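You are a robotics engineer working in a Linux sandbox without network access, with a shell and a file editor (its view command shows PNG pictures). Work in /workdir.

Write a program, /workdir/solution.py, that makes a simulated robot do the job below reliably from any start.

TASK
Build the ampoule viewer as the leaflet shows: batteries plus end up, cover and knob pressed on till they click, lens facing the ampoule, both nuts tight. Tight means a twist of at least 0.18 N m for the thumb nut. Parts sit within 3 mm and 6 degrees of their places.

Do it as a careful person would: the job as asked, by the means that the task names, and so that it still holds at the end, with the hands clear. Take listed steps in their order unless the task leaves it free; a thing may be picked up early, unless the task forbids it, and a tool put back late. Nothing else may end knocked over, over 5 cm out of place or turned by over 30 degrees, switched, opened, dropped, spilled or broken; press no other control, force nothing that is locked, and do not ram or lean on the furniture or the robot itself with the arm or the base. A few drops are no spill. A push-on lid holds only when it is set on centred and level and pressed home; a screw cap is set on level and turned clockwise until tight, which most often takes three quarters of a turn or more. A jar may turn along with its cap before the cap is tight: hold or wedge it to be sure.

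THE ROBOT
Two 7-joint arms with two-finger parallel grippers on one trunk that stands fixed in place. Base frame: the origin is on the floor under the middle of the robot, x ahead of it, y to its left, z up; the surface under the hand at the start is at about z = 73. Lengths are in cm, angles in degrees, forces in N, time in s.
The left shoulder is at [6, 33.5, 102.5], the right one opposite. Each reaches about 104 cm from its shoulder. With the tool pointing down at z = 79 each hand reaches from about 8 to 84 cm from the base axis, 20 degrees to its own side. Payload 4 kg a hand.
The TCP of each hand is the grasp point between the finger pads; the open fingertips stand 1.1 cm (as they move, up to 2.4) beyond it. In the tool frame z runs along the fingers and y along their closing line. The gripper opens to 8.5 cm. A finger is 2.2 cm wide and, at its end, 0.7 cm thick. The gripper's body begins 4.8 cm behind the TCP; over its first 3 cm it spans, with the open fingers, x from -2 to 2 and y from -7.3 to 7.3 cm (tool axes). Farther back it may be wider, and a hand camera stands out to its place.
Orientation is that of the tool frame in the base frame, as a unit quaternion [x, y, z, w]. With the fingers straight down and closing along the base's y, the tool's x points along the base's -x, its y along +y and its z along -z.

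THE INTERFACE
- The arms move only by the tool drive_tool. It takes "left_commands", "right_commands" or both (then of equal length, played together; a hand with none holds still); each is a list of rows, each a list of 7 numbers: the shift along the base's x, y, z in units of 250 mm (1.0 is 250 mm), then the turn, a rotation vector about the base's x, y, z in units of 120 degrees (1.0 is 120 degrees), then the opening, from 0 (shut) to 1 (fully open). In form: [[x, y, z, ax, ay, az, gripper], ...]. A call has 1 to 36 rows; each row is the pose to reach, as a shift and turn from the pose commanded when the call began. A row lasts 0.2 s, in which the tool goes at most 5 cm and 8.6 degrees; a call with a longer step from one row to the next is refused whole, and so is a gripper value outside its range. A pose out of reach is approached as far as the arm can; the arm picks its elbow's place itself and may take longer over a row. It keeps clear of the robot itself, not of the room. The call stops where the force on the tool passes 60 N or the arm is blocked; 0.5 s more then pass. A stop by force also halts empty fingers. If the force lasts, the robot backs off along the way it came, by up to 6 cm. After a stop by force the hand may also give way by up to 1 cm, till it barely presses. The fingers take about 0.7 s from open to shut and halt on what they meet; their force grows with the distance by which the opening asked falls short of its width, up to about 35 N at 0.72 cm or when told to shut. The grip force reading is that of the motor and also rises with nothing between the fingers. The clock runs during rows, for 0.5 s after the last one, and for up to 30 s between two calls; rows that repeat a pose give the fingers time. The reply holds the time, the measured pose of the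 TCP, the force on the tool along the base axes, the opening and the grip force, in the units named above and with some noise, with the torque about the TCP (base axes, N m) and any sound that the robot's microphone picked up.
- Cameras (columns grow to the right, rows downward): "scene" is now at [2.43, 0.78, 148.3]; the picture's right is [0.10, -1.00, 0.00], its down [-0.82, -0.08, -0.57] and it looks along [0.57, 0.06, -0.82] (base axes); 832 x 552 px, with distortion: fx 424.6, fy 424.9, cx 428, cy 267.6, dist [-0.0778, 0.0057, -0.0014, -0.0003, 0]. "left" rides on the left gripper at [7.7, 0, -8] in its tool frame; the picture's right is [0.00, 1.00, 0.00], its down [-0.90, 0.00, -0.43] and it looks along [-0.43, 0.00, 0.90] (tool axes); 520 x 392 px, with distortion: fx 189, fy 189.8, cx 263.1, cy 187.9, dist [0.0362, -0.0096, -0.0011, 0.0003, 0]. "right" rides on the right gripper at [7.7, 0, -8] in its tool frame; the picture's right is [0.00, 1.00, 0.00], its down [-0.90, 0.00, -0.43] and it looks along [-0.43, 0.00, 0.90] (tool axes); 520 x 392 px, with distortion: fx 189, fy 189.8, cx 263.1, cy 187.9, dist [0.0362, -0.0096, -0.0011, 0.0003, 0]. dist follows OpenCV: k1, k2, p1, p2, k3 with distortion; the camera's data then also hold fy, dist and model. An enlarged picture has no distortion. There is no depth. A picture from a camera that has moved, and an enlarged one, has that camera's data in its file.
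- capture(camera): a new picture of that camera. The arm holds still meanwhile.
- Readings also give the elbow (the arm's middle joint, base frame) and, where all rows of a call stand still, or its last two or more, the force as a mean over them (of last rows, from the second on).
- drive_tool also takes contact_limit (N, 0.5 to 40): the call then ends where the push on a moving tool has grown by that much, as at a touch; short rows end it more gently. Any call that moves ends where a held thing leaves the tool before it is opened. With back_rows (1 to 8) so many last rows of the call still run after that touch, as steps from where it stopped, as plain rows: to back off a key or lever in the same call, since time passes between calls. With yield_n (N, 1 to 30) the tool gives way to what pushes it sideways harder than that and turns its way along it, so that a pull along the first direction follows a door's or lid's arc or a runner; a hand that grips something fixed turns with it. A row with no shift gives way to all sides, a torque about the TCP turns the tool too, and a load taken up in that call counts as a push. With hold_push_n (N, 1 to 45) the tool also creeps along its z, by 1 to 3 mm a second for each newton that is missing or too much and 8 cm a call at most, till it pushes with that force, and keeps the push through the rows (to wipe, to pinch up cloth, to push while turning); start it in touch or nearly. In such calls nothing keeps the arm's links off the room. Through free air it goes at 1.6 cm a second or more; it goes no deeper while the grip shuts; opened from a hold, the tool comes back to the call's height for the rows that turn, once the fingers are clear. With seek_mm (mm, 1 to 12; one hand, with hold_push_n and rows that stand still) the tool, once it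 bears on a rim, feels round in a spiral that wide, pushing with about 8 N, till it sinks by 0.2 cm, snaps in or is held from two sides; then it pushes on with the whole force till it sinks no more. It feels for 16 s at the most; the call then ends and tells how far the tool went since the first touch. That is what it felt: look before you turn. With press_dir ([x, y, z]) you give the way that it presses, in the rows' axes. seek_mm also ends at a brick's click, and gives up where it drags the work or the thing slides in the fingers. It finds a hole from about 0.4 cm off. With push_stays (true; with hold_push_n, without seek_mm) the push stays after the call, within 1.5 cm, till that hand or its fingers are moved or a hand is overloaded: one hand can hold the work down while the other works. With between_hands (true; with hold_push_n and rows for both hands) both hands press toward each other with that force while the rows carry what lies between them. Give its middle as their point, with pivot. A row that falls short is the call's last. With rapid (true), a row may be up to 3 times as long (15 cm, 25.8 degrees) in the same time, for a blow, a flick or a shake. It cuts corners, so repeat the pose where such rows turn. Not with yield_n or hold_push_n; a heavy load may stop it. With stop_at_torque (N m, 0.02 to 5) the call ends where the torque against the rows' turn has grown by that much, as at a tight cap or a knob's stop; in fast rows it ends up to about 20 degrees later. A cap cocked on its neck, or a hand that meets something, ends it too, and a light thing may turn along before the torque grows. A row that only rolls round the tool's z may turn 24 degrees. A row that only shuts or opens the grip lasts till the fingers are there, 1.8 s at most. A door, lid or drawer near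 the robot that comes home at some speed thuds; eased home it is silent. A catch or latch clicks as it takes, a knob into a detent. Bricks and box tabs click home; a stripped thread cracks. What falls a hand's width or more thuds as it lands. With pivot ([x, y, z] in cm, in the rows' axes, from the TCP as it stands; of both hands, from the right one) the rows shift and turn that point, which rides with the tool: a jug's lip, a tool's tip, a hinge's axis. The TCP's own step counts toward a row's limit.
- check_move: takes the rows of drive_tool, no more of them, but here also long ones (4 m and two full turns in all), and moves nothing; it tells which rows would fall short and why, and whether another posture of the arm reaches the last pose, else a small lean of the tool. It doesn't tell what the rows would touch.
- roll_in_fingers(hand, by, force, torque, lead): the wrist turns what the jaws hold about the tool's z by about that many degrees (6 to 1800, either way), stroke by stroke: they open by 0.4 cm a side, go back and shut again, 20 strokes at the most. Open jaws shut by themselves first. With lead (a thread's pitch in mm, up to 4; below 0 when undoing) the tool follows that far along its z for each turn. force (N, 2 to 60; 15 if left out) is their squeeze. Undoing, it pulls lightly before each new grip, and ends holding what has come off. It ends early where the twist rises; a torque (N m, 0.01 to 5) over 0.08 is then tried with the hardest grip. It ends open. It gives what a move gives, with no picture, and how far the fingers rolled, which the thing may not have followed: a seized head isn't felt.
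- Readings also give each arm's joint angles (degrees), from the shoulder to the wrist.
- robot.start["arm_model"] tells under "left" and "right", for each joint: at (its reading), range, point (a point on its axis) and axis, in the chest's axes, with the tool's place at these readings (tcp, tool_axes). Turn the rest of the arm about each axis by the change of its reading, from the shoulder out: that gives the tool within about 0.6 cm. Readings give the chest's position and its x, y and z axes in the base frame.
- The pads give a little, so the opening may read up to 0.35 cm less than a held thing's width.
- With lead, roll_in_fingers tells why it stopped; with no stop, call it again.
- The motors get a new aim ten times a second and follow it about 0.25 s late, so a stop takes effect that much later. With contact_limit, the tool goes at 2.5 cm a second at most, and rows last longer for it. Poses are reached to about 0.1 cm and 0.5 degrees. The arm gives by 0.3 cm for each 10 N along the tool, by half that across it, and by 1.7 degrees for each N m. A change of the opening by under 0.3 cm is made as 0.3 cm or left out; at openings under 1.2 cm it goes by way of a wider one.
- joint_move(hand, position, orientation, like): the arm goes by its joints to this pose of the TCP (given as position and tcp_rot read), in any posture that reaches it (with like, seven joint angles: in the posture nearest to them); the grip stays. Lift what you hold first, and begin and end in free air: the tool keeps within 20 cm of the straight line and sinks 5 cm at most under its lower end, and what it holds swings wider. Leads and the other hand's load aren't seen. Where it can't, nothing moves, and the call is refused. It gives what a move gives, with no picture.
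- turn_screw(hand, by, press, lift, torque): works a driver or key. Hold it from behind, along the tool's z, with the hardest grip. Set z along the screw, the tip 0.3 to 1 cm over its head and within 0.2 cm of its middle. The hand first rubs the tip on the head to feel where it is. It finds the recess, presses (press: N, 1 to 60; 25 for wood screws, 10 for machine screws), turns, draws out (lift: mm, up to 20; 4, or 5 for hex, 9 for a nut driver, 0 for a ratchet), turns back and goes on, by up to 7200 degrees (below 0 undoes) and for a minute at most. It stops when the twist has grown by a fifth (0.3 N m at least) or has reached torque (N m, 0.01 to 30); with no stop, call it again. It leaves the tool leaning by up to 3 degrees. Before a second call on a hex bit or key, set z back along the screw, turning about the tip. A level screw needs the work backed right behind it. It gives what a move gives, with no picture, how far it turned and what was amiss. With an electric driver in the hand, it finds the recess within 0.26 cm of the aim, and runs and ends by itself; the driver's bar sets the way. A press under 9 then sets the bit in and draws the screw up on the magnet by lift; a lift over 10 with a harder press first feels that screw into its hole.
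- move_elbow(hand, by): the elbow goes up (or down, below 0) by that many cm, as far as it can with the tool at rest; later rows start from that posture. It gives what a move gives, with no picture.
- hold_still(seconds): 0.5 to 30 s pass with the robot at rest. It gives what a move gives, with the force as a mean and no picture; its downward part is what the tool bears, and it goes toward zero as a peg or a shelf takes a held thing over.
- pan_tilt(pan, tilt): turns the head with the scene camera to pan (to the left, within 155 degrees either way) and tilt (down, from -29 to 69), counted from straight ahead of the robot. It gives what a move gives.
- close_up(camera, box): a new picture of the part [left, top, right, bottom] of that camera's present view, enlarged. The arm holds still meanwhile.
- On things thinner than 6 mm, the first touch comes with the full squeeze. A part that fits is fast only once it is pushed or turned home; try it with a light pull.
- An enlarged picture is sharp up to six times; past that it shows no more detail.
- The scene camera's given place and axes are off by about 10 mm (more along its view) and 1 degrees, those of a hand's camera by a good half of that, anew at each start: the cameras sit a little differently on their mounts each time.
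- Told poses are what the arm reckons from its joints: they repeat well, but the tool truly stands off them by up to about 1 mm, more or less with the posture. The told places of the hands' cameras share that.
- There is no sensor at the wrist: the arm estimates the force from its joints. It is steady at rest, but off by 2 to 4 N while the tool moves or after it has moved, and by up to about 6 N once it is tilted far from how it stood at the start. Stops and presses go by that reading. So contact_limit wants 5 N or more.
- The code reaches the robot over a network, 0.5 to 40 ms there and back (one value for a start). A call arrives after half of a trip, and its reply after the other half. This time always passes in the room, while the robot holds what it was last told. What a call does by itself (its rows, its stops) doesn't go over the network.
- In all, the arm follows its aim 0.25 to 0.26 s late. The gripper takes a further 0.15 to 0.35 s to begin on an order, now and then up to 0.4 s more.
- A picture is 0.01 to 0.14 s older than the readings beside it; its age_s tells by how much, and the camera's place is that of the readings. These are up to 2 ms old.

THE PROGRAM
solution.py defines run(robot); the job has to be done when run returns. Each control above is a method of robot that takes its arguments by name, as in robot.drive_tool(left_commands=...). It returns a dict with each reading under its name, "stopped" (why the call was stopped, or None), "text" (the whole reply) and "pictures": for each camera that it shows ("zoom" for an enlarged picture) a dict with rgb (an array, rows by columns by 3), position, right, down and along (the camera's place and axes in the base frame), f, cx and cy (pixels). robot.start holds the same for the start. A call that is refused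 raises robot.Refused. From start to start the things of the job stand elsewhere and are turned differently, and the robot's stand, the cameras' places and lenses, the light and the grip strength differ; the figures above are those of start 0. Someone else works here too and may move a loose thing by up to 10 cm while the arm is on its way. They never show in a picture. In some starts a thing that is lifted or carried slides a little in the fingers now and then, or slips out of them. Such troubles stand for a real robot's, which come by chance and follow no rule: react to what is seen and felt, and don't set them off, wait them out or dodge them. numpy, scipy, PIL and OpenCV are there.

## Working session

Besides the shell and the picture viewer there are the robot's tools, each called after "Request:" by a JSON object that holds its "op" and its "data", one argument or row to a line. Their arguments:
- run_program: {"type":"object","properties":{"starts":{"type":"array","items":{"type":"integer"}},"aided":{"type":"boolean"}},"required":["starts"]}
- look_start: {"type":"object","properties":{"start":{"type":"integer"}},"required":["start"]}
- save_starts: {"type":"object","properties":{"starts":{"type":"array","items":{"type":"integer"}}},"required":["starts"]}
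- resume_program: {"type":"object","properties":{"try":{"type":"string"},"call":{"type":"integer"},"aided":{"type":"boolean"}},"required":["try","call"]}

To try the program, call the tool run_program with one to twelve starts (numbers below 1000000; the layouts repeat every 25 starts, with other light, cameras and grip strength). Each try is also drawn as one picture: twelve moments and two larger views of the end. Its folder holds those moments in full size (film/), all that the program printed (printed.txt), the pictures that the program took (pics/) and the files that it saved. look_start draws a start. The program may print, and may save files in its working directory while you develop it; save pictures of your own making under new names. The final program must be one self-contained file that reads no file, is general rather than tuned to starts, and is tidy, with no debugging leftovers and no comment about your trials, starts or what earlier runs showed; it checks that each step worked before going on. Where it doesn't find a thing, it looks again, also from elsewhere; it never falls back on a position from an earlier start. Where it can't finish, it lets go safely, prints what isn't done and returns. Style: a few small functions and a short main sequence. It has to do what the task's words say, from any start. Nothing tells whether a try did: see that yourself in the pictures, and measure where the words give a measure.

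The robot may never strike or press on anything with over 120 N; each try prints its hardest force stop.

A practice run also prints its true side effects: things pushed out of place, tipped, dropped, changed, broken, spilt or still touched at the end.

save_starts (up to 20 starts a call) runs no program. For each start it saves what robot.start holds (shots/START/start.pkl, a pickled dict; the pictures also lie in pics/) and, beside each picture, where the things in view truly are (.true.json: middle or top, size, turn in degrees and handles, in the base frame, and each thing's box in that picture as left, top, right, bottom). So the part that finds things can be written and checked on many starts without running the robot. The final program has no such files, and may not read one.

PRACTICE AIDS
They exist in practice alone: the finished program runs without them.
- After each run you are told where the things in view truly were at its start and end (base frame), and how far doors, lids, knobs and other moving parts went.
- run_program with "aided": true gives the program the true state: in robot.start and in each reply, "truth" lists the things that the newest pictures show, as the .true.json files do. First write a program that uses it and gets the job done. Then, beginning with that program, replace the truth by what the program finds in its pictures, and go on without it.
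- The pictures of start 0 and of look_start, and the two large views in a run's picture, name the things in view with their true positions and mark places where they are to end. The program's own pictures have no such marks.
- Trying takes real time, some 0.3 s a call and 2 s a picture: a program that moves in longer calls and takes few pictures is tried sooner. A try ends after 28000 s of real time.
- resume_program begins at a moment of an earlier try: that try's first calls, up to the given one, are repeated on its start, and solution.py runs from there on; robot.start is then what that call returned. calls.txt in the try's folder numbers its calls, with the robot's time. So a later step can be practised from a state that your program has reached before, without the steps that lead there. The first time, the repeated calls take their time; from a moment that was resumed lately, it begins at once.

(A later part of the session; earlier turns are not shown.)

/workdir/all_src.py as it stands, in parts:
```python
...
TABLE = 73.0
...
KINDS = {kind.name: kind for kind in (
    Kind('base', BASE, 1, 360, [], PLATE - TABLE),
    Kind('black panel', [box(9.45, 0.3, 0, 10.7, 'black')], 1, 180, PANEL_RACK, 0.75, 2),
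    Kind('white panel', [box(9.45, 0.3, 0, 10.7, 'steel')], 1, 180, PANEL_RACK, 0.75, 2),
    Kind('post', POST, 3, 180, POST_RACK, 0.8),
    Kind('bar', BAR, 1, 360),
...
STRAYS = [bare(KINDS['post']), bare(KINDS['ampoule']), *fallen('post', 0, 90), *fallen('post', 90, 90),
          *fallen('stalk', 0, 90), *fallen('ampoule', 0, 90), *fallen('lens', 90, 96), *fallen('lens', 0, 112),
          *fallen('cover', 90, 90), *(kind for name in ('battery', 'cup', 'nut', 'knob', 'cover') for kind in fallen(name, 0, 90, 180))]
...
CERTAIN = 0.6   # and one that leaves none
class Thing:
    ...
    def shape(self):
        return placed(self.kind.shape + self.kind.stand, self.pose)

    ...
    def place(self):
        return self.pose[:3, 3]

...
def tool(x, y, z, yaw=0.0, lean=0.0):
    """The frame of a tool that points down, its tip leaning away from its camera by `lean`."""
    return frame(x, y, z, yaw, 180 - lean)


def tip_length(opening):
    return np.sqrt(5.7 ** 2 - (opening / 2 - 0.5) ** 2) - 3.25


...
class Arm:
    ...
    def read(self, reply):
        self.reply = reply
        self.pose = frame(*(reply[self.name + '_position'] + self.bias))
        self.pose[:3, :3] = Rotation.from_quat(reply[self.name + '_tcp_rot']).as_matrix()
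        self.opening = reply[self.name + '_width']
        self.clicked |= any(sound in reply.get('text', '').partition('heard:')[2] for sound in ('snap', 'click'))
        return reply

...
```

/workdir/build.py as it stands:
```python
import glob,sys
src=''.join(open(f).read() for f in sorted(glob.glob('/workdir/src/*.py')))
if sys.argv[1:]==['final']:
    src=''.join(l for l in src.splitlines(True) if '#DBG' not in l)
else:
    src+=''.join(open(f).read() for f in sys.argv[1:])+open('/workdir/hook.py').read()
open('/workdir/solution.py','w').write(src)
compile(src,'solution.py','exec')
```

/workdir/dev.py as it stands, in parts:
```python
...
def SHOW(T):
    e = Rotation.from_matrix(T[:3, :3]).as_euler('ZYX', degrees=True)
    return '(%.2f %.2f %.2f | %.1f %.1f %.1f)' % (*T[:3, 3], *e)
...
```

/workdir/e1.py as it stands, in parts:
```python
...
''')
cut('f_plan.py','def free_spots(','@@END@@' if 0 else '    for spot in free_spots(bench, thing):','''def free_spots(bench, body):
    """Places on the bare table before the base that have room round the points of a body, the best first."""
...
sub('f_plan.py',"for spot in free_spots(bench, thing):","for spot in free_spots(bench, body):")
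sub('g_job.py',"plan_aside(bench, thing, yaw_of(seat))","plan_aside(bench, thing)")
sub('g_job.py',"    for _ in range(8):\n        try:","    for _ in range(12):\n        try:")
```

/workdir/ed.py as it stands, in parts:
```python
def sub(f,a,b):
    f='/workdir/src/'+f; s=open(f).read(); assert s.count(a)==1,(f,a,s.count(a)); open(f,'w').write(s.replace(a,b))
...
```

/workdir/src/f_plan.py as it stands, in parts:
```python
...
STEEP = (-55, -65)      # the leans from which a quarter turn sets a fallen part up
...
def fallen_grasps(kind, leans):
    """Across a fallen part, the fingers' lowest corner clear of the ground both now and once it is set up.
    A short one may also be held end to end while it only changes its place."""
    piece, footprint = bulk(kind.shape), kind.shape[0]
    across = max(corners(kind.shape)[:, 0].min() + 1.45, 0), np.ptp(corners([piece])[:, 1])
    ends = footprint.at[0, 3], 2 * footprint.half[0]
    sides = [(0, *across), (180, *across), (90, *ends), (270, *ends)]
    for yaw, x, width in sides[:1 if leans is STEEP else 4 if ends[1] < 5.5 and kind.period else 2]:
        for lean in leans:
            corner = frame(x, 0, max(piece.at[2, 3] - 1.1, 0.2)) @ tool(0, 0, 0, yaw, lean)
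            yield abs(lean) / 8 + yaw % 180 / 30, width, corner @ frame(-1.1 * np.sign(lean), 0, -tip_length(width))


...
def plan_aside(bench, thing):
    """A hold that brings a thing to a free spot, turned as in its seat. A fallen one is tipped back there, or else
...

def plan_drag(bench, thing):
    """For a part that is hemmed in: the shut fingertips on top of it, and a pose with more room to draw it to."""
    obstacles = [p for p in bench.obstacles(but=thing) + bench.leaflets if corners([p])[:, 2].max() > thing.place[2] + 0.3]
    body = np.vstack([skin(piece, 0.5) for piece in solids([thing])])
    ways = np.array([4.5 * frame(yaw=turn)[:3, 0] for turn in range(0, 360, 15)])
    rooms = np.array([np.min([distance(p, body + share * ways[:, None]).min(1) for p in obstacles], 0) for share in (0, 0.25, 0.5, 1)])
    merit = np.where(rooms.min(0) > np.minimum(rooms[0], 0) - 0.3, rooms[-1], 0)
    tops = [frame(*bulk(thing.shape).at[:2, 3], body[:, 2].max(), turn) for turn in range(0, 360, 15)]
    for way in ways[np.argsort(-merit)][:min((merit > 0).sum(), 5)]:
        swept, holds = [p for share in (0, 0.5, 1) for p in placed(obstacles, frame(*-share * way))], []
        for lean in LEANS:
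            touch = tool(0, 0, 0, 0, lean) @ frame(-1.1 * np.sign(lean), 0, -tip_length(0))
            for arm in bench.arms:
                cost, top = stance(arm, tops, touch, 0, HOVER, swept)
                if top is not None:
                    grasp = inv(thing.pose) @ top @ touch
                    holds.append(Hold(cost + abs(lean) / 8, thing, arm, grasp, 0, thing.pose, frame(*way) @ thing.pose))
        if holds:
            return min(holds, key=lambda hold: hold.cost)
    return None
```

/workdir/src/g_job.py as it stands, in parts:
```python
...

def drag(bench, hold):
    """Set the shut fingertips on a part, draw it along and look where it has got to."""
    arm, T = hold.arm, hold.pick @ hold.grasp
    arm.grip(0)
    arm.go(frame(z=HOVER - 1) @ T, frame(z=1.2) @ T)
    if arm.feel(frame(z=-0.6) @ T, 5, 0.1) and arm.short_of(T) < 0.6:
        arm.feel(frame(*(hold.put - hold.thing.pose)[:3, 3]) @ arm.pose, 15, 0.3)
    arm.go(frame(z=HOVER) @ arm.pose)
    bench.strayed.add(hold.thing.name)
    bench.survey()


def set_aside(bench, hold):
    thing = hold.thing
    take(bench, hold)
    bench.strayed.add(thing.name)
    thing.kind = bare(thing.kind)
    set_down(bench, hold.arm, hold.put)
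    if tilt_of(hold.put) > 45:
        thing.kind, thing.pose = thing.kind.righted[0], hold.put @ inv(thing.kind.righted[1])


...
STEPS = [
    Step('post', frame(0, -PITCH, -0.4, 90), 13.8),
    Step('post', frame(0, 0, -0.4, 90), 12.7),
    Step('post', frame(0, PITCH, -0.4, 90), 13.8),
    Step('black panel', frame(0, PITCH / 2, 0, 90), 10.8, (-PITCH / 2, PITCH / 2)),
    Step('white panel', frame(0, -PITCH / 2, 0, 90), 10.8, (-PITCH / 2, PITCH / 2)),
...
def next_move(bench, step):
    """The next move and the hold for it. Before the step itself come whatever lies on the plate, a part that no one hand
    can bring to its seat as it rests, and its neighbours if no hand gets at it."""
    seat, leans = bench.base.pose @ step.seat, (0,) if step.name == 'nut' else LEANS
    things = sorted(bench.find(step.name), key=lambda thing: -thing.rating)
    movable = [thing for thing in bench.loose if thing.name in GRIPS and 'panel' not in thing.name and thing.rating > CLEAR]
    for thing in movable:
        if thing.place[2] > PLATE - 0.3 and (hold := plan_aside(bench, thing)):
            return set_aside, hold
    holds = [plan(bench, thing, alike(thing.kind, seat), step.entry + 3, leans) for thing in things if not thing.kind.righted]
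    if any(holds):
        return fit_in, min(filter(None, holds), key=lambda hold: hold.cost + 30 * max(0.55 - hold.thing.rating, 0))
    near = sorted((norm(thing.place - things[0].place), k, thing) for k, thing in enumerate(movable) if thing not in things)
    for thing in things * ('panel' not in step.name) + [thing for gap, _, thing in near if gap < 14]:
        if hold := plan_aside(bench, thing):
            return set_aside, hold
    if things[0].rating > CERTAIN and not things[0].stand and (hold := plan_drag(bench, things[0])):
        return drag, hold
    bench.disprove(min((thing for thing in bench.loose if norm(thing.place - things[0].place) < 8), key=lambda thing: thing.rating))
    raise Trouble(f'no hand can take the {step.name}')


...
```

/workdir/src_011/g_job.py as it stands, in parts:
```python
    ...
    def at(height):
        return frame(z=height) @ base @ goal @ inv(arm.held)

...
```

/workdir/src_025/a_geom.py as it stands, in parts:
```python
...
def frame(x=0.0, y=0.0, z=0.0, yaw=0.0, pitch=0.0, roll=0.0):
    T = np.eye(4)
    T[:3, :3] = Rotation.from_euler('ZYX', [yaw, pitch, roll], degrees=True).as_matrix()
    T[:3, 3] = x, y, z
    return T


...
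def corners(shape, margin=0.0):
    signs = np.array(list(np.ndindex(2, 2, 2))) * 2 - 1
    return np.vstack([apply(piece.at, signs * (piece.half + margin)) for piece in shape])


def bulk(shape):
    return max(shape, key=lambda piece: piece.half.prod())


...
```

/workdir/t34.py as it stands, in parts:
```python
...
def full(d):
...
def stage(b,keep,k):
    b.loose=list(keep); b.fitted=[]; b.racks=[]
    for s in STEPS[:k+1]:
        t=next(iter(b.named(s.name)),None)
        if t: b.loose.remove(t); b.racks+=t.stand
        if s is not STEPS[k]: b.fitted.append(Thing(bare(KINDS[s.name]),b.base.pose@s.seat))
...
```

```bash
cd /workdir && cp -r src src_034 && python3 - <<'E'
from ed import *
import re
s=open('src/f_plan.py').read()
i=s.index('\n\ndef plan_drag'); s=s[:i].rstrip('\n')+'\n'; open('src/f_plan.py','w').write(s)
s=open('src/g_job.py').read()
i=s.index('def drag('); j=s.index('def set_aside('); s=s[:i]+s[j:]; open('src/g_job.py','w').write(s)
sub('g_job.py',"""    if things[0].rating > CERTAIN and not things[0].stand and (hold := plan_drag(bench, things[0])):
        return drag, hold
""","")
sub('f_plan.py','''    A short one may also be held end to end while it only changes its place."""
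    piece, footprint = bulk(kind.shape), kind.shape[0]
    across = max(corners(kind.shape)[:, 0].min() + 1.45, 0), np.ptp(corners([piece])[:, 1])
    ends = footprint.at[0, 3], 2 * footprint.half[0]
    sides = [(0, *across), (180, *across), (90, *ends), (270, *ends)]
    for yaw, x, width in sides[:1 if leans is STEEP else 4 if ends[1] < 5.5 and kind.period else 2]:
        for lean in leans:
            corner = frame(x, 0, max(piece.at[2, 3] - 1.1, 0.2)) @ tool(0, 0, 0, yaw, lean)
            yield abs(lean) / 8 + yaw % 180 / 30, width, corner @ frame(-1.1 * np.sign(lean), 0, -tip_length(width))
''','''    A short one may also be held end to end, or by one end, while it only changes its place."""
    piece, footprint = bulk(kind.shape), kind.shape[0]
    middle, across = max(corners(kind.shape)[:, 0].min() + 1.45, 0), np.ptp(corners([piece])[:, 1])
    sides = [(0, 0, middle, across), (0, 180, middle, across)]
    if footprint.half[0] < 2.75 and kind.period:
        sides += [(3, yaw, footprint.at[0, 3], 2 * footprint.half[0]) for yaw in (90, 270)]
        sides += [(2, yaw, (0.3 + piece.half[2]) * end, across) for yaw in (0, 180) for end in (1, -1)]
    for cost, yaw, x, width in sides[:1] if leans is STEEP else sides:
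        for lean in leans:
            corner = frame(x, 0, max(piece.at[2, 3] - 1.1, 0.2)) @ tool(0, 0, 0, yaw, lean)
            yield cost + abs(lean) / 8, width, corner @ frame(-1.1 * np.sign(lean), 0, -tip_length(width))
''')
E
python3 build.py; cat t34.py; grep -n "def bulk" -A6 src/a_geom.py;  grep -n "def rod" -A6 src/a_geom.py
```

```text
"""coverage of plans for fallen kinds at the stage of their step"""
from t18 import *
import dev
def full(d):
    dev.LOG=lambda *a:None
    b=bench_of(d); k0=b.robot.k
    f=f'/tmp/loose_{d}.pkl'
    if os.path.exists(f): b.loose=[Thing(KINDS[n],T) for n,T in pickle.load(open(f,'rb'))]
    else: b.survey(); pickle.dump([(t.name,t.pose) for t in b.loose if t.rating>.5],open(f,'wb'))
    b.robot.k=k0; v=b.overview(); b.overview=lambda:v
    for side in (1,-1):
        a=Arm.__new__(Arm); a.name='left' if side>0 else 'right'; a.side=side; a.shoulder=np.array([6,33.5*side,102.5]); a.thing=None; a.setbacks=[]; a.can_carry=lambda *k:True; b.arms.append(a)
    return b
def stage(b,keep,k):
    b.loose=list(keep); b.fitted=[]; b.racks=[]
    for s in STEPS[:k+1]:
        t=next(iter(b.named(s.name)),None)
        if t: b.loose.remove(t); b.racks+=t.stand
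        if s is not STEPS[k]: b.fitted.append(Thing(bare(KINDS[s.name]),b.base.pose@s.seat))
def cases(b,n,seed=1):
    rng=np.random.default_rng(seed); keep=list(b.loose)
    for i,k in enumerate(STRAYS+[KINDS[n] for n in ('battery','cup','nut','knob','cover','stalk','lens')]):
        step=max(j for j,s in enumerate(STEPS) if s.name==k.name)
        for _ in range(n):
            stage(b,keep,step)
            while True:
                x,y=b.base.place[:2]+[rng.uniform(-20,14),rng.uniform(-20,20)]
                z=PLATE if distance(b.base.shape[0],np.array([x,y,73.8]))<0 else TABLE
                t=Thing(k,frame(x,y,z,rng.uniform(0,360)))
                P=np.vstack([skin(p,.4) for p in t.shape]); P=P[P[:,2]>z+.1]
                if clearances(P,b.obstacles()).min()>.05: break
            b.loose.append(t); yield i,k,t,STEPS[step]
def one(d):
    b=full(d); out={}; fails=[]; t0=time.process_time()
    for i,k,t,step in cases(b,N):
        b.loose=[u for u in b.loose if u is t or u.name!=t.name]; b.strayed={t.name}
        try:
            mv,h=next_move(b,step); last=mv is fit_in
            r='G' if mv is drag else 'n' if h.thing is not t else 'D' if last else 'R' if tilt_of(h.put)>45 else 'c'
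        except Trouble: r='-'
        out.setdefault(f'{k.name}{i}',[]).append(r)
        if r=='-': fails.append('%s%d(%.0f,%.0f,%d)'%(k.name,i,*(t.place-b.base.place)[:2],yaw_of(t.pose)))
    A=sum(out.values(),[])
    return '%s %.0fs fail %d/%d n %d\n '%(d,time.process_time()-t0,A.count('-'),len(A),A.count('n'))+' '.join(k+':'+''.join(v) for k,v in out.items())+'\n '+' '.join(fails)
N=int(os.environ.get('N',4))
if __name__=='__main__':
    with mp.Pool(2) as p: print('\n'.join(p.map(one,sys.argv[1:])))
156:def bulk(shape):
157-    return max(shape, key=lambda piece: piece.half.prod())
158-
159-
160-def skin(piece, gap):
161-    """Points all over a piece's surface."""
162-    p = np.stack(np.meshgrid(*[np.linspace(-1, 1, int(2 * half / gap) + 2) for half in piece.half]), -1).reshape(-1, 3)
65:def rod(diameter, low, high, colour=None, x=0.0, y=0.0, drawn=True):
66-    return box(diameter, diameter, low, high, colour, x, y, drawn)._replace(round=True)
67-
68-
69-def hole(diameter, z, x=0.0, y=0.0):
70-    return rod(diameter, z, z, x=x, y=y)
71-
```

```bash
cd /workdir && export OMP_NUM_THREADS=1 && cat > t58.py <<'E'
from t34 import *
b=full('030_start49'); keep=list(b.loose)
KK=lambda n:[KINDS[n]]+[s for s in STRAYS if s.name==n]
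C=[('nut',1,67.3,-17.5,82),('nut',1,67.3,-17.5,-98),('nut',1,63.7,-17.05,86),('nut',1,63.7,-17.05,-94)]
def one(c):
    n,i,x,y,yaw=c
    k=KK(n)[i]; stage(b,keep,max(j for j,s in enumerate(STEPS) if s.name==n))
    t=Thing(k,frame(x,y,TABLE,yaw)); b.loose=[u for u in b.loose if u.name!=n]+[t]
    t0=time.time(); h=plan_aside(b,t)
    return (c,'%.0fs'%(time.time()-t0),h and (round(h.cost,1),h.arm.name,h.width,SHOW(h.pick@h.grasp),SHOW(h.put@h.grasp)))
print(SHOW(b.base.pose))
with mp.Pool(2) as p:
    for r in p.map(one,C): print(r)
E
nproc; time timeout 200 python3 t58.py
```

```text
1
(68.83 -2.36 74.60 | 0.1 0.0 0.0)
(('nut', 1, 67.3, -17.5, 82), '18s', None)
(('nut', 1, 67.3, -17.5, -98), '19s', None)
(('nut', 1, 63.7, -17.05, 86), '19s', None)
(('nut', 1, 63.7, -17.05, -94), '19s', None)
real	0m39.298s
user	1m15.088s
sys	0m0.362s
```

```bash
cd /workdir && export OMP_NUM_THREADS=1 && sed -i "s/^C=.*/C=[('nut',1,60,-16.6,90),('nut',1,60,-17.0,-90),('nut',1,56.0,3,0),('knob',1,55.8,-5,180),('battery',1,54.2,0,0),('cup',1,60,-17.4,90)]/" t58.py && time timeout 200 python3 t58.py; python3 build.py final; python3 -m pyflakes solution.py; wc solution.py; head -30 solution.py; grep -n "DBG\|LOG\|KEEP\|SHOW" solution.py; awk 'length>135' solution.py | wc -l
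```

```text
(68.83 -2.36 74.60 | 0.1 0.0 0.0)
(('nut', 1, 60, -16.6, 90), '1s', (np.float64(9.7), 'right', np.float64(2.5), '(60.00 -18.13 75.75 | 90.0 10.0 180.0)', '(48.83 -3.89 75.75 | 90.0 10.0 180.0)'))
(('nut', 1, 60, -17.0, -90), '0s', (np.float64(17.1), 'right', np.float64(2.5), '(60.00 -18.81 75.48 | 90.0 -55.0 -180.0)', '(47.96 -1.49 75.79 | 135.0 35.0 180.0)'))
(('nut', 1, 56.0, 3, 0), '2s', (np.float64(13.8), 'right', np.float64(2.5), '(55.14 3.00 75.60 | 180.0 0.0 180.0)', '(46.83 -1.50 75.60 | 90.0 0.0 -180.0)'))
(('knob', 1, 55.8, -5, 180), '19s', None)
(('battery', 1, 54.2, 0, 0), '1s', (np.float64(9.3), 'right', np.float64(2.53), '(54.20 0.00 75.60 | 180.0 0.0 180.0)', '(40.83 -2.36 75.60 | 90.0 0.0 -180.0)'))
(('cup', 1, 60, -17.4, 90), '1s', (np.float64(4.9), 'right', np.float64(3.17), '(60.00 -18.01 75.99 | 90.0 10.0 180.0)', '(44.83 -2.97 75.99 | 90.0 10.0 180.0)'))
 1478  9410 72880 solution.py
from collections import namedtuple
from contextlib import suppress
from functools import lru_cache

import cv2
import numpy as np
from scipy.optimize import least_squares
from scipy.spatial.transform import Rotation


# ---------------------------------------------------------------- frames (4 x 4, cm, degrees)

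def frame(x=0.0, y=0.0, z=0.0, yaw=0.0, pitch=0.0, roll=0.0):
    T = np.eye(4)
    T[:3, :3] = Rotation.from_euler('ZYX', [yaw, pitch, roll], degrees=True).as_matrix()
    T[:3, 3] = x, y, z
    return T


def nudge(step):
    """The frame of a shift and a rotation vector (radians)."""
    T = frame(*step[:3])
    T[:3, :3] = Rotation.from_rotvec(step[3:]).as_matrix()
    return T


def step_of(T):
    return np.r_[T[:3, 3], Rotation.from_matrix(T[:3, :3]).as_rotvec()]


4
real	0m21.379s
user	0m25.452s
sys	0m0.212s
python3.13: No module named pyflakes
```

```bash
cd /workdir && cat build.py; sed -n 30,370p solution.py
```

```text
import glob,sys
src=''.join(open(f).read() for f in sorted(glob.glob('/workdir/src/*.py')))
if sys.argv[1:]==['final']:
    src=''.join(l for l in src.splitlines(True) if '#DBG' not in l)
else:
    src+=''.join(open(f).read() for f in sys.argv[1:])+open('/workdir/hook.py').read()
open('/workdir/solution.py','w').write(src)
compile(src,'solution.py','exec')

def inv(T):
    return np.linalg.inv(T)


def apply(T, points):
    return np.asarray(points) @ T[:3, :3].T + T[:3, 3]


def norm(v):
    return np.linalg.norm(v, axis=-1)


def yaw_of(T):
    return np.degrees(np.arctan2(-T[0, 1], T[1, 1]))


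def angle_between(T, other):
    return np.degrees(norm(step_of(inv(T) @ other)[3:]))


def tilt_of(T):
    return np.degrees(np.arccos(np.clip(T[2, 2], -1, 1)))


# ---------------------------------------------------------------- shapes

Piece = namedtuple('Piece', 'round at half colour solid drawn')


def box(size_x, size_y, low, high, colour=None, x=0.0, y=0.0, drawn=True):
    half = np.array([size_x, size_y, high - low]) / 2
    return Piece(False, frame(x, y, (low + high) / 2), half, colour, high > low, drawn)


def rod(diameter, low, high, colour=None, x=0.0, y=0.0, drawn=True):
    return box(diameter, diameter, low, high, colour, x, y, drawn)._replace(round=True)


def hole(diameter, z, x=0.0, y=0.0):
    return rod(diameter, z, z, x=x, y=y)


def placed(shape, T):
    return [piece._replace(at=T @ piece.at) for piece in shape]


def spread(half, gap):
    count = max(1, round(2 * half / gap))
    return (np.arange(count) + 0.5) / count * 2 * half - half


def piece_edges(piece, eye, gap):
    """Points and directions of the edges that face an eye, all in the piece's own frame."""
    half, axes, lines = piece.half, np.eye(3), []
    if piece.round:
        angle = spread(np.pi, min(gap / half[0], 0.5))
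        out = np.c_[np.cos(angle), np.sin(angle), 0 * angle]
        for end in () if piece.drawn == 'sides' else (1, -1) if piece.solid else (1,):
            seen = (end * eye[2] > half[2]) | (piece.solid & (out @ eye > half[0]))
            lines.append(((out * half[0] + end * half[2] * axes[2])[seen], np.cross(axes[2], out)[seen]))
        if piece.solid and norm(eye[:2]) > half[0]:
            along = spread(half[2], gap)[:, None] * axes[2]
            for side in (1, -1):
                a = np.arctan2(eye[1], eye[0]) + side * np.arccos(half[0] / norm(eye[:2]))
                lines.append((along + half[0] * np.array([np.cos(a), np.sin(a), 0]), 0 * along + axes[2]))
    else:
        for k, i, j in ((0, 1, 2), (1, 0, 2), (2, 0, 1))[:3 if piece.solid else 2]:
            along = spread(half[k], gap)[:, None] * axes[k]
            for a, b in ((1, 1), (-1, 1), (1, -1), (-1, -1))[:4 if piece.solid else 2]:
                if b * eye[j] > half[j] or (piece.solid and a * eye[i] > half[i]):
                    lines.append((along + a * half[i] * axes[i] + b * half[j] * axes[j], 0 * along + axes[k]))
    lines.append((np.zeros((0, 3)),) * 2)
    return np.vstack([line[0] for line in lines]), np.vstack([line[1] for line in lines])


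def entry(piece, eye, points, slack=0.0):
    """Where the rays from an eye (0) to points (1) enter a solid piece; infinite where they miss."""
    back = inv(piece.at)
    start = apply(back, eye)
    ray = apply(back, points) - start + 1e-9
    half = np.maximum(piece.half + slack, 1e-3)
    ends = (np.array([-half, half]) - start)[:, None] / ray
    near, far = ends.min(0).max(1), ends.max(0).min(1)
    if piece.round:
        square = (ray[:, :2] ** 2).sum(1)
        middle = -ray[:, :2] @ start[:2] / square
        rest = middle ** 2 - (start[:2] @ start[:2] - half[0] ** 2) / square
        chord = np.sign(rest) * np.sqrt(np.abs(rest))
        near, far = np.maximum(near, middle - chord), np.minimum(far, middle + chord)
    return np.where((near < far) & (near > 0), near, np.inf)


def hidden(solids, eye, points, slack):
    mask = np.zeros(len(points), bool)
    for piece in solids:
        if piece.solid:
            mask |= entry(piece, eye, points, slack) < 1
    return mask


def outline(shape, eye, gap, others=()):
    """Points and directions of the edges of a placed shape that an eye sees past the other solids."""
    points, ways = [np.zeros((0, 3))], [np.zeros((0, 3))]
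    for piece in shape:
        if piece.drawn:
            p, d = piece_edges(piece, apply(inv(piece.at), eye), gap)
            points.append(apply(piece.at, p))
            ways.append(d @ piece.at[:3, :3].T)
    points, ways = np.vstack(points), np.vstack(ways)
    seen = ~hidden(shape, eye, points, -0.02) & ~hidden(others, eye, points, 0.04)
    return points[seen], ways[seen]


def distance(piece, points):
    """From points to a piece, negative inside it."""
    p = np.abs(apply(inv(piece.at), points))
    q = np.stack([norm(p[..., :2]), p[..., 2]], -1) - piece.half[1:] if piece.round else p - piece.half
    return norm(np.maximum(q, 0)) + np.minimum(q.max(-1), 0)


def corners(shape, margin=0.0):
    signs = np.array(list(np.ndindex(2, 2, 2))) * 2 - 1
    return np.vstack([apply(piece.at, signs * (piece.half + margin)) for piece in shape])


def bulk(shape):
    return max(shape, key=lambda piece: piece.half.prod())


def skin(piece, gap):
    """Points all over a piece's surface."""
    p = np.stack(np.meshgrid(*[np.linspace(-1, 1, int(2 * half / gap) + 2) for half in piece.half]), -1).reshape(-1, 3)
    p = p[np.abs(p).max(1) == 1]
    if piece.round:
        p[:, :2] *= (np.abs(p[:, :2]).max(1) / (norm(p[:, :2]) + 1e-9))[:, None]
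    return apply(piece.at, p * piece.half)


# ---------------------------------------------------------------- the things of the job

TABLE = 73.0
PLATE = TABLE + 1.6
PITCH = 11.0        # from rod to rod
ROD_TOP = 13.4      # above the plate

# The base's frame: on the plate at the middle rod, x away from the battery box, y along the rods.
BASE = [box(15, 27, -1.6, 0, 'plate', x=-4.5),
        *[box(2.12, 2.52, 0, 0, y=k * PITCH) for k in (-1, 0, 1)],
        *[rod(0.6, -0.3, ROD_TOP - 0.2 - (k == 0) * 1.1, y=k * PITCH) for k in (-1, 0, 1)],
        rod(0.5, 0, 0.6, x=-5.2),
        rod(2.16, 0, 1.15, x=-9.8), hole(1.27, 1.15, x=-9.8),
        rod(1.2, 0, 0.2, x=-9, y=-9.5), rod(0.6, 0.2, 1.3, x=-9, y=-9.5),
        box(4.2, 7.2, 0, 2.8, 'black', x=-9, y=8.8), box(3.44, 6.42, 2.8, 3.6, 'black', x=-9, y=8.8),
        hole(2.76, 3.6, x=-9, y=7.3), hole(2.76, 3.6, x=-9, y=10.3)]


def turned(piece, **angles):
    return piece._replace(at=piece.at @ frame(**angles))


def socket(piece):
    return turned(piece, roll=180)


POST = [box(2.38, 1.98, 0, 11.2, 'pale'), box(2.36, 1.96, 11.19, 11.2, 'steel', drawn=False), hole(0.72, 11.2),
        *[box(0.5, 0.46, 11.2, 11.2, x=0.95 * side) for side in (1, -1)],
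        *[turned(box(11.2, 0.46, 5.6, 5.6, x=1.19 * side), pitch=90 * side) for side in (1, -1)]]
BAR = [box(26, 5, 0, 1.6, 'teal'), *[hole(0.7, 1.6, x=k * PITCH, y=0.7) for k in (-1, 0, 1)]]
BATTERY = [rod(2.53, 0, 3.43, 'blue'), rod(2.53, 3.43, 4.8, 'steel'), rod(2.4, 4.8, 4.85, 'steel', drawn=False), hole(0.64, 5.0),
           rod(2.4, -0.01, 0, 'steel', drawn=False)]
LENS = [rod(2.0, 0, 1.4, 'black'), turned(rod(4.95, 3.52, 4.52, 'black'), roll=90),
        turned(rod(4.2, 3.51, 4.53, drawn=False), roll=90), turned(rod(2.6, 3.5, 4.54, 'clear', drawn=False), roll=90),
        *[turned(hole(4.2, 4.02, y=0.51 * side), roll=-90 * side) for side in (1, -1)]]
AMPOULE = [rod(1.61, 0.03, 2.52), rod(1.62, 2.52, 3.75), rod(1.61, 3.75, 4.4, 'amber', drawn='sides'),
           rod(0.8, 4.4, 6.1, 'amber', drawn=False), rod(0.63, 6.1, 7.2, 'amber', drawn='sides'), hole(0.3, 7.5)]
VIAL = [rod(3.0, 0.1, 3.3, 'label'), rod(3.0, 3.3, 5.0, 'label', drawn=False), rod(2.3, 5.45, 5.75, 'cap')]
POST_RACK = [box(4.2, 5.4, -0.8, 0, 'wood', drawn=False), rod(0.5, 0, 3.5, drawn=False)]
PANEL_RACK = [box(10, 5, -0.75, 0.05, 'wood', drawn=False), box(7.95, 1.9, 0.05, 1.75, 'wood')]

# A thing in one of the ways in which it rests. Its shape; how many there are; the angle after which it looks the same
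# again (0: round); what it stands in, how high, and how far it may lean there about its x; how readily it is believed.
# If it has fallen over: the kind that it becomes when it is tipped back, and its own frame in the frame of that one.
Kind = namedtuple('Kind', 'name shape count period stand rise sway odds righted', defaults=([], 0, 0, 1, None))
KINDS = {kind.name: kind for kind in (
    Kind('base', BASE, 1, 360, [], PLATE - TABLE),
    Kind('black panel', [box(9.45, 0.3, 0, 10.7, 'black')], 1, 180, PANEL_RACK, 0.75, 2),
    Kind('white panel', [box(9.45, 0.3, 0, 10.7, 'steel')], 1, 180, PANEL_RACK, 0.75, 2),
    Kind('post', POST, 3, 180, POST_RACK, 0.8),
    Kind('bar', BAR, 1, 360),
    Kind('block', [box(16, 4.44, 0, 2, 'wood'), hole(1.3, 2), rod(1.1, 2, 2.9, x=-6)], 1, 360),
    Kind('cover', [box(7.16, 4.18, 0.06, 2.8, 'black'), socket(box(6.5, 3.5, 0.06, 0.06))], 1, 180),
    Kind('vial', VIAL, 12, 0),
    Kind('battery', BATTERY, 2, 0),
    Kind('cup', [rod(3.17, 0.08, 2.85, 'yellow'), hole(1.93, 2.85), socket(hole(0.6, 0.08))], 1, 0),
    Kind('nut', [rod(2.5, 0.42, 1.54, 'yellow'), hole(0.65, 1.54), rod(1.4, 0, 0.42), socket(hole(0.65, 0))], 2, 0),
    Kind('knob', [rod(2.14, 0.12, 1.77, 'red'), socket(hole(0.7, 0.12))], 1, 0),
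    Kind('ampoule', AMPOULE, 1, 0, [rod(3.6, -0.4, 1.6, 'wood', drawn=False)], 0.4),
    Kind('lens', LENS, 1, 180),
    Kind('stalk', [rod(1.2, 0.18, 3.92, 'pale'), rod(1.0, 4.03, 4.04, 'steel')], 1, 0))}


# Tipped over by these angles, these parts have edges that hardly show, so less is asked of them.
FAINT = {('knob', 180): 1.08, ('nut', 180): 1.33, ('cover', 180): 1.3, ('stalk', 90): 1.15}


def bare(kind):
    return kind._replace(stand=[], rise=0, sway=0, odds=0.75 if kind.stand else kind.odds)


def fallen(name, yaw, *pitches):
    """The kinds that a part becomes as it tips over toward its `yaw` side, by each of some angles in turn."""
    upright = kind = bare(KINDS[name])
    before = np.eye(4)
    for pitch in pitches:
        rest = frame(pitch=pitch) @ frame(yaw=yaw)
        points = np.vstack([skin(piece, 0.2) for piece in placed(upright.shape, rest)])
        rest = frame(*-bulk(placed(upright.shape, rest)).at[:2, 3], -points[:, 2].min()) @ rest
        shape = [p._replace(colour=None) if p.half[2] < 0.05 and pitch < 180 else p for p in placed(upright.shape, rest)]
        if name == 'stalk':     # on its side it mirrors the ceiling, not the table
            shape[0] = shape[0]._replace(colour='steel')
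        footprint = box(*np.ptp(points, axis=0)[:2], 0, 0, x=np.mean(np.quantile(corners(shape)[:, 0], (0, 1))), drawn=False)
        period = upright.period if pitch == 180 else 180 if name in ('post', 'stalk') else 360
        odds = FAINT.get((name, pitch), 0.88)
        kind = upright._replace(shape=[footprint] + shape, period=period, odds=odds, righted=(kind, before @ inv(rest)))
        before = rest
        yield kind


# The other ways in which a part may rest once it has left its first place.
STRAYS = [bare(KINDS['post']), bare(KINDS['ampoule']), *fallen('post', 0, 90), *fallen('post', 90, 90),
          *fallen('stalk', 0, 90), *fallen('ampoule', 0, 90), *fallen('lens', 90, 96), *fallen('lens', 0, 112),
          *fallen('cover', 90, 90), *(kind for name in ('battery', 'cup', 'nut', 'knob', 'cover') for kind in fallen(name, 0, 90, 180))]

# The tints that count as a colour: from (red, blue, brightness) to (red, blue, brightness).
COLOURS = {
    'amber': [(0.2, -0.75, -1.6, 0.5, -0.28, -0.5)],
    'black': [(-0.18, 0.0, -3, 0.03, 0.22, -0.65)],
    'blue': [(-0.42, 0.17, -1.3, -0.12, 0.5, -0.3), (-0.62, 0.3, -0.9, -0.3, 0.52, -0.15)],
    'clear': [(-2, -2, -0.75, 2, 2, 1)],
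    'pale': [(-0.2, -0.12, -0.95, 0.1, 0.2, 0.6)],
    'plate': [(-0.26, 0.11, -0.7, -0.15, 0.24, 0.2)],
    'red': [(0.45, -0.18, -1.5, 1.2, 0.18, 0)],
    'steel': [(-0.12, 0.06, -0.7, 0.0, 0.18, 0.6)],
    'table': [(-0.04, -0.1, -0.8, 0.06, 0.03, 0.3), (-0.08, 0, 0.09, 0, 0.1, 0.4)],
    'teal': [(-0.8, -0.03, -1.2, -0.38, 0.2, -0.2)],
    'wood': [(0.11, -0.36, -1.3, 0.3, -0.11, 0)],
    'yellow': [(-0.05, -1.4, -1.4, 0.3, -0.45, 0.2)]}
COLOURS['cap'] = COLOURS['red'] + [(-1.1, -0.5, -1.1, -0.5, -0.15, 0), (-0.8, 0.4, -1, -0.35, 0.9, 0.1)]
COLOURS['label'] = COLOURS['cap'] + COLOURS['black'] + COLOURS['steel'] + COLOURS['clear']
COLOURS['ground'] = COLOURS['table'] + COLOURS['plate'] + COLOURS['wood'] + COLOURS['teal']


# ---------------------------------------------------------------- pictures and fitting

STILL = np.zeros((1, 3))      # a list of shifts that holds no other than none


class View:
    """One picture with its camera. `told` is the camera's given frame, `fix` the correction of its mount.
    A hand's camera is `near`: it shows faint edges well, but colours in the hand's own shade."""

    def __init__(self, picture, fix=np.eye(4), table=None, near=False):
        self.told = np.eye(4)
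        axes = np.column_stack([picture['right'], picture['down'], picture['along']])
        self.told[:3, :3], self.told[:3, 3] = Rotation.from_matrix(axes).as_matrix(), picture['position']
        self.f, self.centre = picture['f'], np.array([picture['cx'], picture['cy']])
        self.rgb = np.asarray(picture['rgb'], np.float32)
        if 'dist' in picture:
            given = np.array([[self.f, 0, self.centre[0]], [0, picture['fy'], self.centre[1]], [0, 0, 1]])
            wanted = given.copy()
            wanted[1, 1] = self.f
            self.rgb = cv2.undistort(self.rgb, given, np.array(picture['dist']), None, wanted)
        self.size = np.array(self.rgb.shape[1::-1])
        self.table, self.near = table, near
        self.blockers, self.blurs, self.masks = [], {}, {}
        self.mount(fix)

    def mount(self, fix):
        self.pose = self.told @ fix
        self.eye, self.back = self.pose[:3, 3], inv(self.pose)

    def project(self, points):
        p = apply(self.back, points)
        return self.centre + self.f * p[..., :2] / np.maximum(p[..., 2:], 0.1)

    def on_level(self, pixels, z):
        ray = np.c_[(pixels - self.centre) / self.f, np.ones(len(pixels))] @ self.pose[:3, :3].T
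        return self.eye + ray * (z - self.eye[2]) / np.minimum(ray[:, 2:], -1e-3)

    def inside(self, pixels, border=3):
        return ((pixels > border) & (pixels < self.size - 1 - border)).all(-1)

    def scale(self, point):
        """Pixels to the centimetre at a point."""
        return self.f / max(apply(self.back, point)[2], 1)

    def blurred(self, sigma):
        sigma = round(2 * sigma) / 2
        if sigma not in self.blurs:
            self.blurs[sigma] = cv2.GaussianBlur(self.rgb, (0, 0), sigma)
        return self.blurs[sigma]

    def mask(self, colour):
        """How well each pixel has a colour, by its red and blue against green and its brightness against the table's."""
        if colour not in self.masks:
            red, green, blue = cv2.split(np.log((self.blurred(1) + 12) / np.float32(self.table + 12)))
            tint = np.dstack([red - green, blue - green, (red + green + blue) / 3])
            misses = [(np.maximum(np.float32(r[:3]) - tint, tint - np.float32(r[3:])) * np.float32([25, 25, 6])).max(2)
                      for r in COLOURS[colour]]
            self.masks[colour] = np.clip(1 - np.min(misses, 0) / (4 if self.near else 1), 0, 1)
        return self.masks[colour]

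    def normals(self, points, ways):
        """The directions across some edges in the picture, and how long each bit of edge looks (up to 1)."""
        d = self.project(points + 0.01 * ways) - self.project(points)
        return np.c_[-d[:, 1], d[:, 0]] / (norm(d)[:, None] + 1e-9), np.minimum(norm(d) / np.quantile(norm(d), 0.9), 1)


def sample(image, pixels):
    pixels = pixels.astype(np.float32)
    return cv2.remap(image, pixels[..., 0], pixels[..., 1], cv2.INTER_LINEAR, borderMode=cv2.BORDER_REPLICATE)


def edge_gaps(view, shape, reach, others=()):
    """For the shape's edges: points, pixels per cm of their motion, pixels to the picture's edge, weights."""
    middle = shape[0].at[:3, 3]
    gap = max(5 / view.scale(middle), 0.06)
    points, ways = outline(shape, view.eye, gap, [*view.blockers, *others])
    keep = view.inside(view.project(points))
    points, ways = points[keep], ways[keep]
    if not len(points):
        return points, points, np.zeros(0), np.zeros(0)
    pixels, (normal, length) = view.project(points), view.normals(points, ways)
    reach = max(reach * view.scale(middle), 2.0)
    stride = max(1.0, reach / 10)
    offsets = np.arange(-np.ceil(reach / stride) - 2, np.ceil(reach / stride) + 3) * stride
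    line = pixels[:, None] + offsets[:, None] * normal[:, None]
    image = view.blurred(min(0.8 * stride, 3))
    profile = sum(sample(image, line + k * normal[:, None, ::-1] * [1, -1]) for k in (-2, 0, 2)) / 3
    slope = norm(profile[:, 2:] - profile[:, :-2])
```

```bash
cd /workdir && cat > lint.py <<'E'
import ast,builtins,re,dis,types
s=open('solution.py').read(); ns={}; c=compile(s,'s','exec'); exec(c,ns)
used=set()
def walk(c):
    for i in dis.get_instructions(c):
        if i.opname in('LOAD_GLOBAL','LOAD_NAME'): used.add(i.argval)
    for k in c.co_consts:
        if isinstance(k,types.CodeType): walk(k)
walk(c)
print('undefined',[u for u in used if u not in ns and not hasattr(builtins,u)])
print('unused',[n for n in ns if n not in used and not n.startswith('__')])
for m in re.findall(r'    def (\w+)',s):
    if len(re.findall(r'\b'+m+r'\b',s))<2 and not m.startswith('__'): print('unused method',m)
print([ (i,len(l)) for i,l in enumerate(s.split('\n'),1) if len(l)>132])
E
python3 lint.py; cat hook.py | head -60
```

```text
undefined []
unused ['run']
unused method on_level
[(262, 136), (583, 133), (763, 136), (986, 138), (1134, 133), (1357, 137)]


import time as _time, pickle as _pickle, traceback as _tb
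np.set_printoptions(precision=3, suppress=True, linewidth=200)
_N = [0]
def LOG(*a):
    with open('log.txt', 'a') as f:
        print(f'[{_N[0]}]', *[round(float(x), 3) if isinstance(x, (float, np.floating)) else x for x in a], file=f)
def SHOW(T):
    e = Rotation.from_matrix(T[:3, :3]).as_euler('ZYX', degrees=True)
    return '(%.2f %.2f %.2f | %.1f %.1f %.1f)' % (*T[:3, 3], *e)
_K = [0]
def KEEP(view, shape, text, k=''):
    im = np.ascontiguousarray(view.rgb.astype(np.uint8)[:, :, ::-1])
    P, D = outline(shape, view.eye, 7 / view.scale(shape[0].at[:3, 3]), view.blockers)
    for u in view.project(P):
        if abs(u).max() < 5000: cv2.circle(im, tuple(np.round(u * 16).astype(int).tolist()), 10, (255, 0, 255), -1, cv2.LINE_AA, 4)
    cv2.putText(im, f'{_N[0]} {text}', (3, 16), 0, .6, (0, 0, 255), 2, cv2.LINE_AA)
    cv2.imwrite(f'k{_N[0]:03d}{k}_{text.replace(" ", "_")}.jpg', im)
    _pickle.dump(dict(told=view.told, pose=view.pose, f=view.f, centre=view.centre, rgb=view.rgb.astype(np.uint8), table=view.table, blockers=[tuple(p) for p in view.blockers], shape=[tuple(p) for p in shape]), open(f'k{_N[0]:03d}{k}.pkl', 'wb'))
class _Spy:
    def __init__(s, r): s._r = r; s.start = r.start; s.Refused = r.Refused; s.truth = r.start.get('truth')
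    def __getattr__(s, n):
        def f(**k):
            t = _time.time(); r = getattr(s._r, n)(**k); _N[0] += 1
            if 'truth' in r: s.truth = r['truth']
            if n not in ('close_up', 'capture'):
                h = k.get('hand') or ('left' if 'left_commands' in k else 'right')
                rows = k.get(h + '_commands')
                std = ('time_s', 'left', 'right', 'chest', 'head')
                extra = ' / '.join(l for l in r.get('text', '').split('\n') if not l.startswith(std))
                LOG('  .', n[:5], h[0], {a: b for a, b in k.items() if 'commands' not in a and a != 'hand'} or '', f'{len(rows)}r' if rows else '', 't', r.get('time_s'), r.get(h + '_position'), 'F', r.get(h + '_wrist_force'), 'w', r.get(h + '_width'), r.get(h + '_finger_force'), 'j7', r.get(h + '_joint angles', [0])[-1], extra)
            return r
        return f
_run = run
def run(robot):
    t = _time.time()
    try:
        _run(_Spy(robot))
    except Exception:
        LOG(_tb.format_exc()[-700:])
    finally:
        LOG('real time', _time.time() - t, 'cpu', _time.process_time())
```

```bash
cd /workdir && for n in 262 583 763 986 1134 1357; do sed -n ${n}p solution.py; done; grep -ln on_level *.py | head
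```

```text
          *fallen('cover', 90, 90), *(kind for name in ('battery', 'cup', 'nut', 'knob', 'cover') for kind in fallen(name, 0, 90, 180))]
    scores = np.array([likeness(view, Thing(kind, frame(*middle + rise, turn)).shape, places - middle, tolerance) for turn in turns])
        return [T for a, b in zip((self.pose, *stops), stops) if norm(step_of(inv(a) @ b)) > 0.002 for T in self.path(a, b, pace) + [b]]
    starts = [snap(view, BASE, frame(*k * along) @ base, radius, (-3, -1.5, 0, 1.5, 3), tolerance) for k in np.linspace(-depth, depth, 8)]
        thing.pose = fit([view], kind.shape, start @ frame(roll=lean), spreads, 0.3, others + placed(kind.stand, start), prior=start)
    return 'torque' in (arm.read(arm.robot.roll_in_fingers(hand=arm.name, by=by, force=force, torque=torque, lead=1.0))['stopped'] or '')
all_src.py
solution.py
solution_011.py
t10.py
t43.py
t5.py
```

```bash
cd /workdir && sed -n 370,475p solution.py
```

```text
    slope = norm(profile[:, 2:] - profile[:, :-2])
    before, here, after = slope[:, :-2], slope[:, 1:-1], slope[:, 2:]
    contrast = here / (norm(profile[:, 2:-2]) + 40)
    merit = np.sqrt(contrast) * ((here >= before) & (here > after)) * np.exp(-(offsets[2:-2] / reach) ** 2)
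    best = (np.arange(len(points)), merit.argmax(1))
    shift = 0.5 * (after - before)[best] / np.maximum((2 * here - before - after)[best], 1e-6)
    weight = length * np.clip(contrast[best] / 0.06 - 0.25, 0, 1) * (merit[best] > 0)
    lever = np.stack([((view.project(points + 0.01 * a) - pixels) * normal).sum(1) for a in np.eye(3)], 1) / 0.01
    gaps = offsets[2:-2][best[1]] + stride * np.clip(shift, -0.5, 0.5)
    usual = np.quantile(np.abs(gaps[weight > 0]), 0.6) if weight.any() else 0
    return points, lever, gaps, weight / (1 + (gaps / max(2.5 * usual, 0.25 * reach, 0.8)) ** 2) ** 2


def rows_for(T, points, lever):
    """How the edges move in the picture as the frame T is nudged."""
    local = lever @ T[:3, :3]
    return np.c_[local, np.cross(apply(inv(T), points), local)]


def fit(views, shape, T, spreads, reach=0.5, others=(), fix_spreads=None, prior=None):
    """The frame at which a shape's edges meet those of the pictures, held near `prior` by `spreads` (cm, degrees).
    With fix_spreads the mount of the views' camera is fitted too."""
    prior = T if prior is None else prior
    sigmas = np.r_[spreads, np.zeros(6) if fix_spreads is None else fix_spreads] * np.tile([1, 1, 1] + [np.pi / 180] * 3, 2)
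    stiff = np.maximum(sigmas, 1e-6) ** -2
    fix = inv(views[0].told) @ views[0].pose
    for span in [*np.geomspace(reach, 0.06, 6 + int(6 * reach)), 0.06, 0.06]:
        hessian = np.diag(stiff)
        pull = -stiff * np.r_[step_of(inv(prior) @ T), step_of(fix) * (fix_spreads is not None)]
        for view in views:
            points, lever, gaps, weight = edge_gaps(view, placed(shape, T), span, others)
            rows = np.c_[rows_for(T, points, lever), -rows_for(view.pose, points, lever)]
            hessian += 0.25 * (rows.T * weight) @ rows
            pull += 0.25 * (rows.T * weight) @ gaps
        step = np.linalg.solve(hessian, pull)
        T = T @ nudge(step[:6])
        if fix_spreads is not None:
            fix = fix @ nudge(step[6:])
            for view in views:
                view.mount(fix)
    return T


def edge_score(view, shape, shifts, tolerance, others=(), faint=False):
    """For each shift of a placed shape: how much of its outline lies within `tolerance` cm of an edge (0 to 1).
    With `faint`, an edge counts by how much it stands out from the picture on either side of it."""
    def contrast(off):
        a, b = (sample(image, pixels + (off + side) * width * across) for side in (1, -1))
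        return norm(a - b) / (norm(a + b) / 2 + 40)

    scale = view.scale(shape[0].at[:3, 3])
    points, ways = outline(shape, view.eye, max(2 * tolerance, 3 / scale), [*view.blockers, *others])
    if len(points) < 6:
        return np.zeros(len(shifts))
    points, ways = points[::1 + len(points) // 200], ways[::1 + len(points) // 200]
    width = max(tolerance * scale, 1.2)
    across, length = view.normals(points, ways)
    pixels, image = view.project(points + shifts[:, None]), view.blurred(0.6 * width)
    seen = view.inside(pixels) * length
    edged = np.tanh(contrast(0) / (0.03 + contrast(4) + contrast(-4) if faint else 0.12)) ** 2
    return (edged * seen).sum(1) / np.maximum(seen.sum(1), 0.6 * length.sum())


def agreement(views, shape, others=()):
    """How closely a placed shape's outline lies on the edges of some views (0 to 1)."""
    return np.mean([edge_score(view, shape, STILL, 0.04, others)[0] for view in views])


def grid(radius, gap):
    x, y = np.meshgrid(*[np.arange(-radius, radius + 1e-6, gap)] * 2)
    return np.c_[x.ravel(), y.ravel(), 0 * x.ravel()]


def snap(view, shape, T, radius, turns=(0,), tolerance=0.25, others=()):
    """The level shift and turn of the frame T that lays a shape's outline best on the picture's edges."""
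    shifts = grid(radius, tolerance)
    scores = np.array([edge_score(view, placed(shape, T @ frame(yaw=turn)), shifts, tolerance, others) for turn in turns])
    turn, shift = np.unravel_index(scores.argmax(), scores.shape)
    return frame(*shifts[shift]) @ T @ frame(yaw=turns[turn])


def surface(view, shape, others=(), count=9):
    """Points on the coloured faces of a placed shape that the view shows, and the name of each one's colour."""
    points, names = [], []
    for piece in shape:
        if piece.colour:
            slack = -min(0.15, 0.3 * piece.half.max())
            outer = view.project(corners([piece]))
            u, v = np.meshgrid(*np.linspace(outer.min(0), outer.max(0), count + 2)[1:-1].T)
            far = apply(view.pose, 200 * np.c_[(np.c_[u.ravel(), v.ravel()] - view.centre) / view.f, np.ones(u.size)])
            reach = entry(piece, view.eye, far)
            hit = np.isfinite(entry(piece, view.eye, far, slack))
            hit &= ~(np.min([entry(p, view.eye, far) for p in shape if p.solid], 0) < reach - 1e-6)
            points += list(view.eye + (far[hit] - view.eye) * reach[hit, None])
            names += [piece.colour] * hit.sum()
    points = np.reshape(points, (-1, 3))
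    seen = ~hidden([*view.blockers, *others], view.eye, points, 0.04)
    return points[seen], np.array(names, str)[seen]


def match(view, shape, others):
    """How well a placed shape's outline and colours lie on those of a view (0 to 1)."""
    return agreement([view], shape, others) * colour_score(view, *surface(view, shape, others), STILL)[0]


def table_colour(picture):
```

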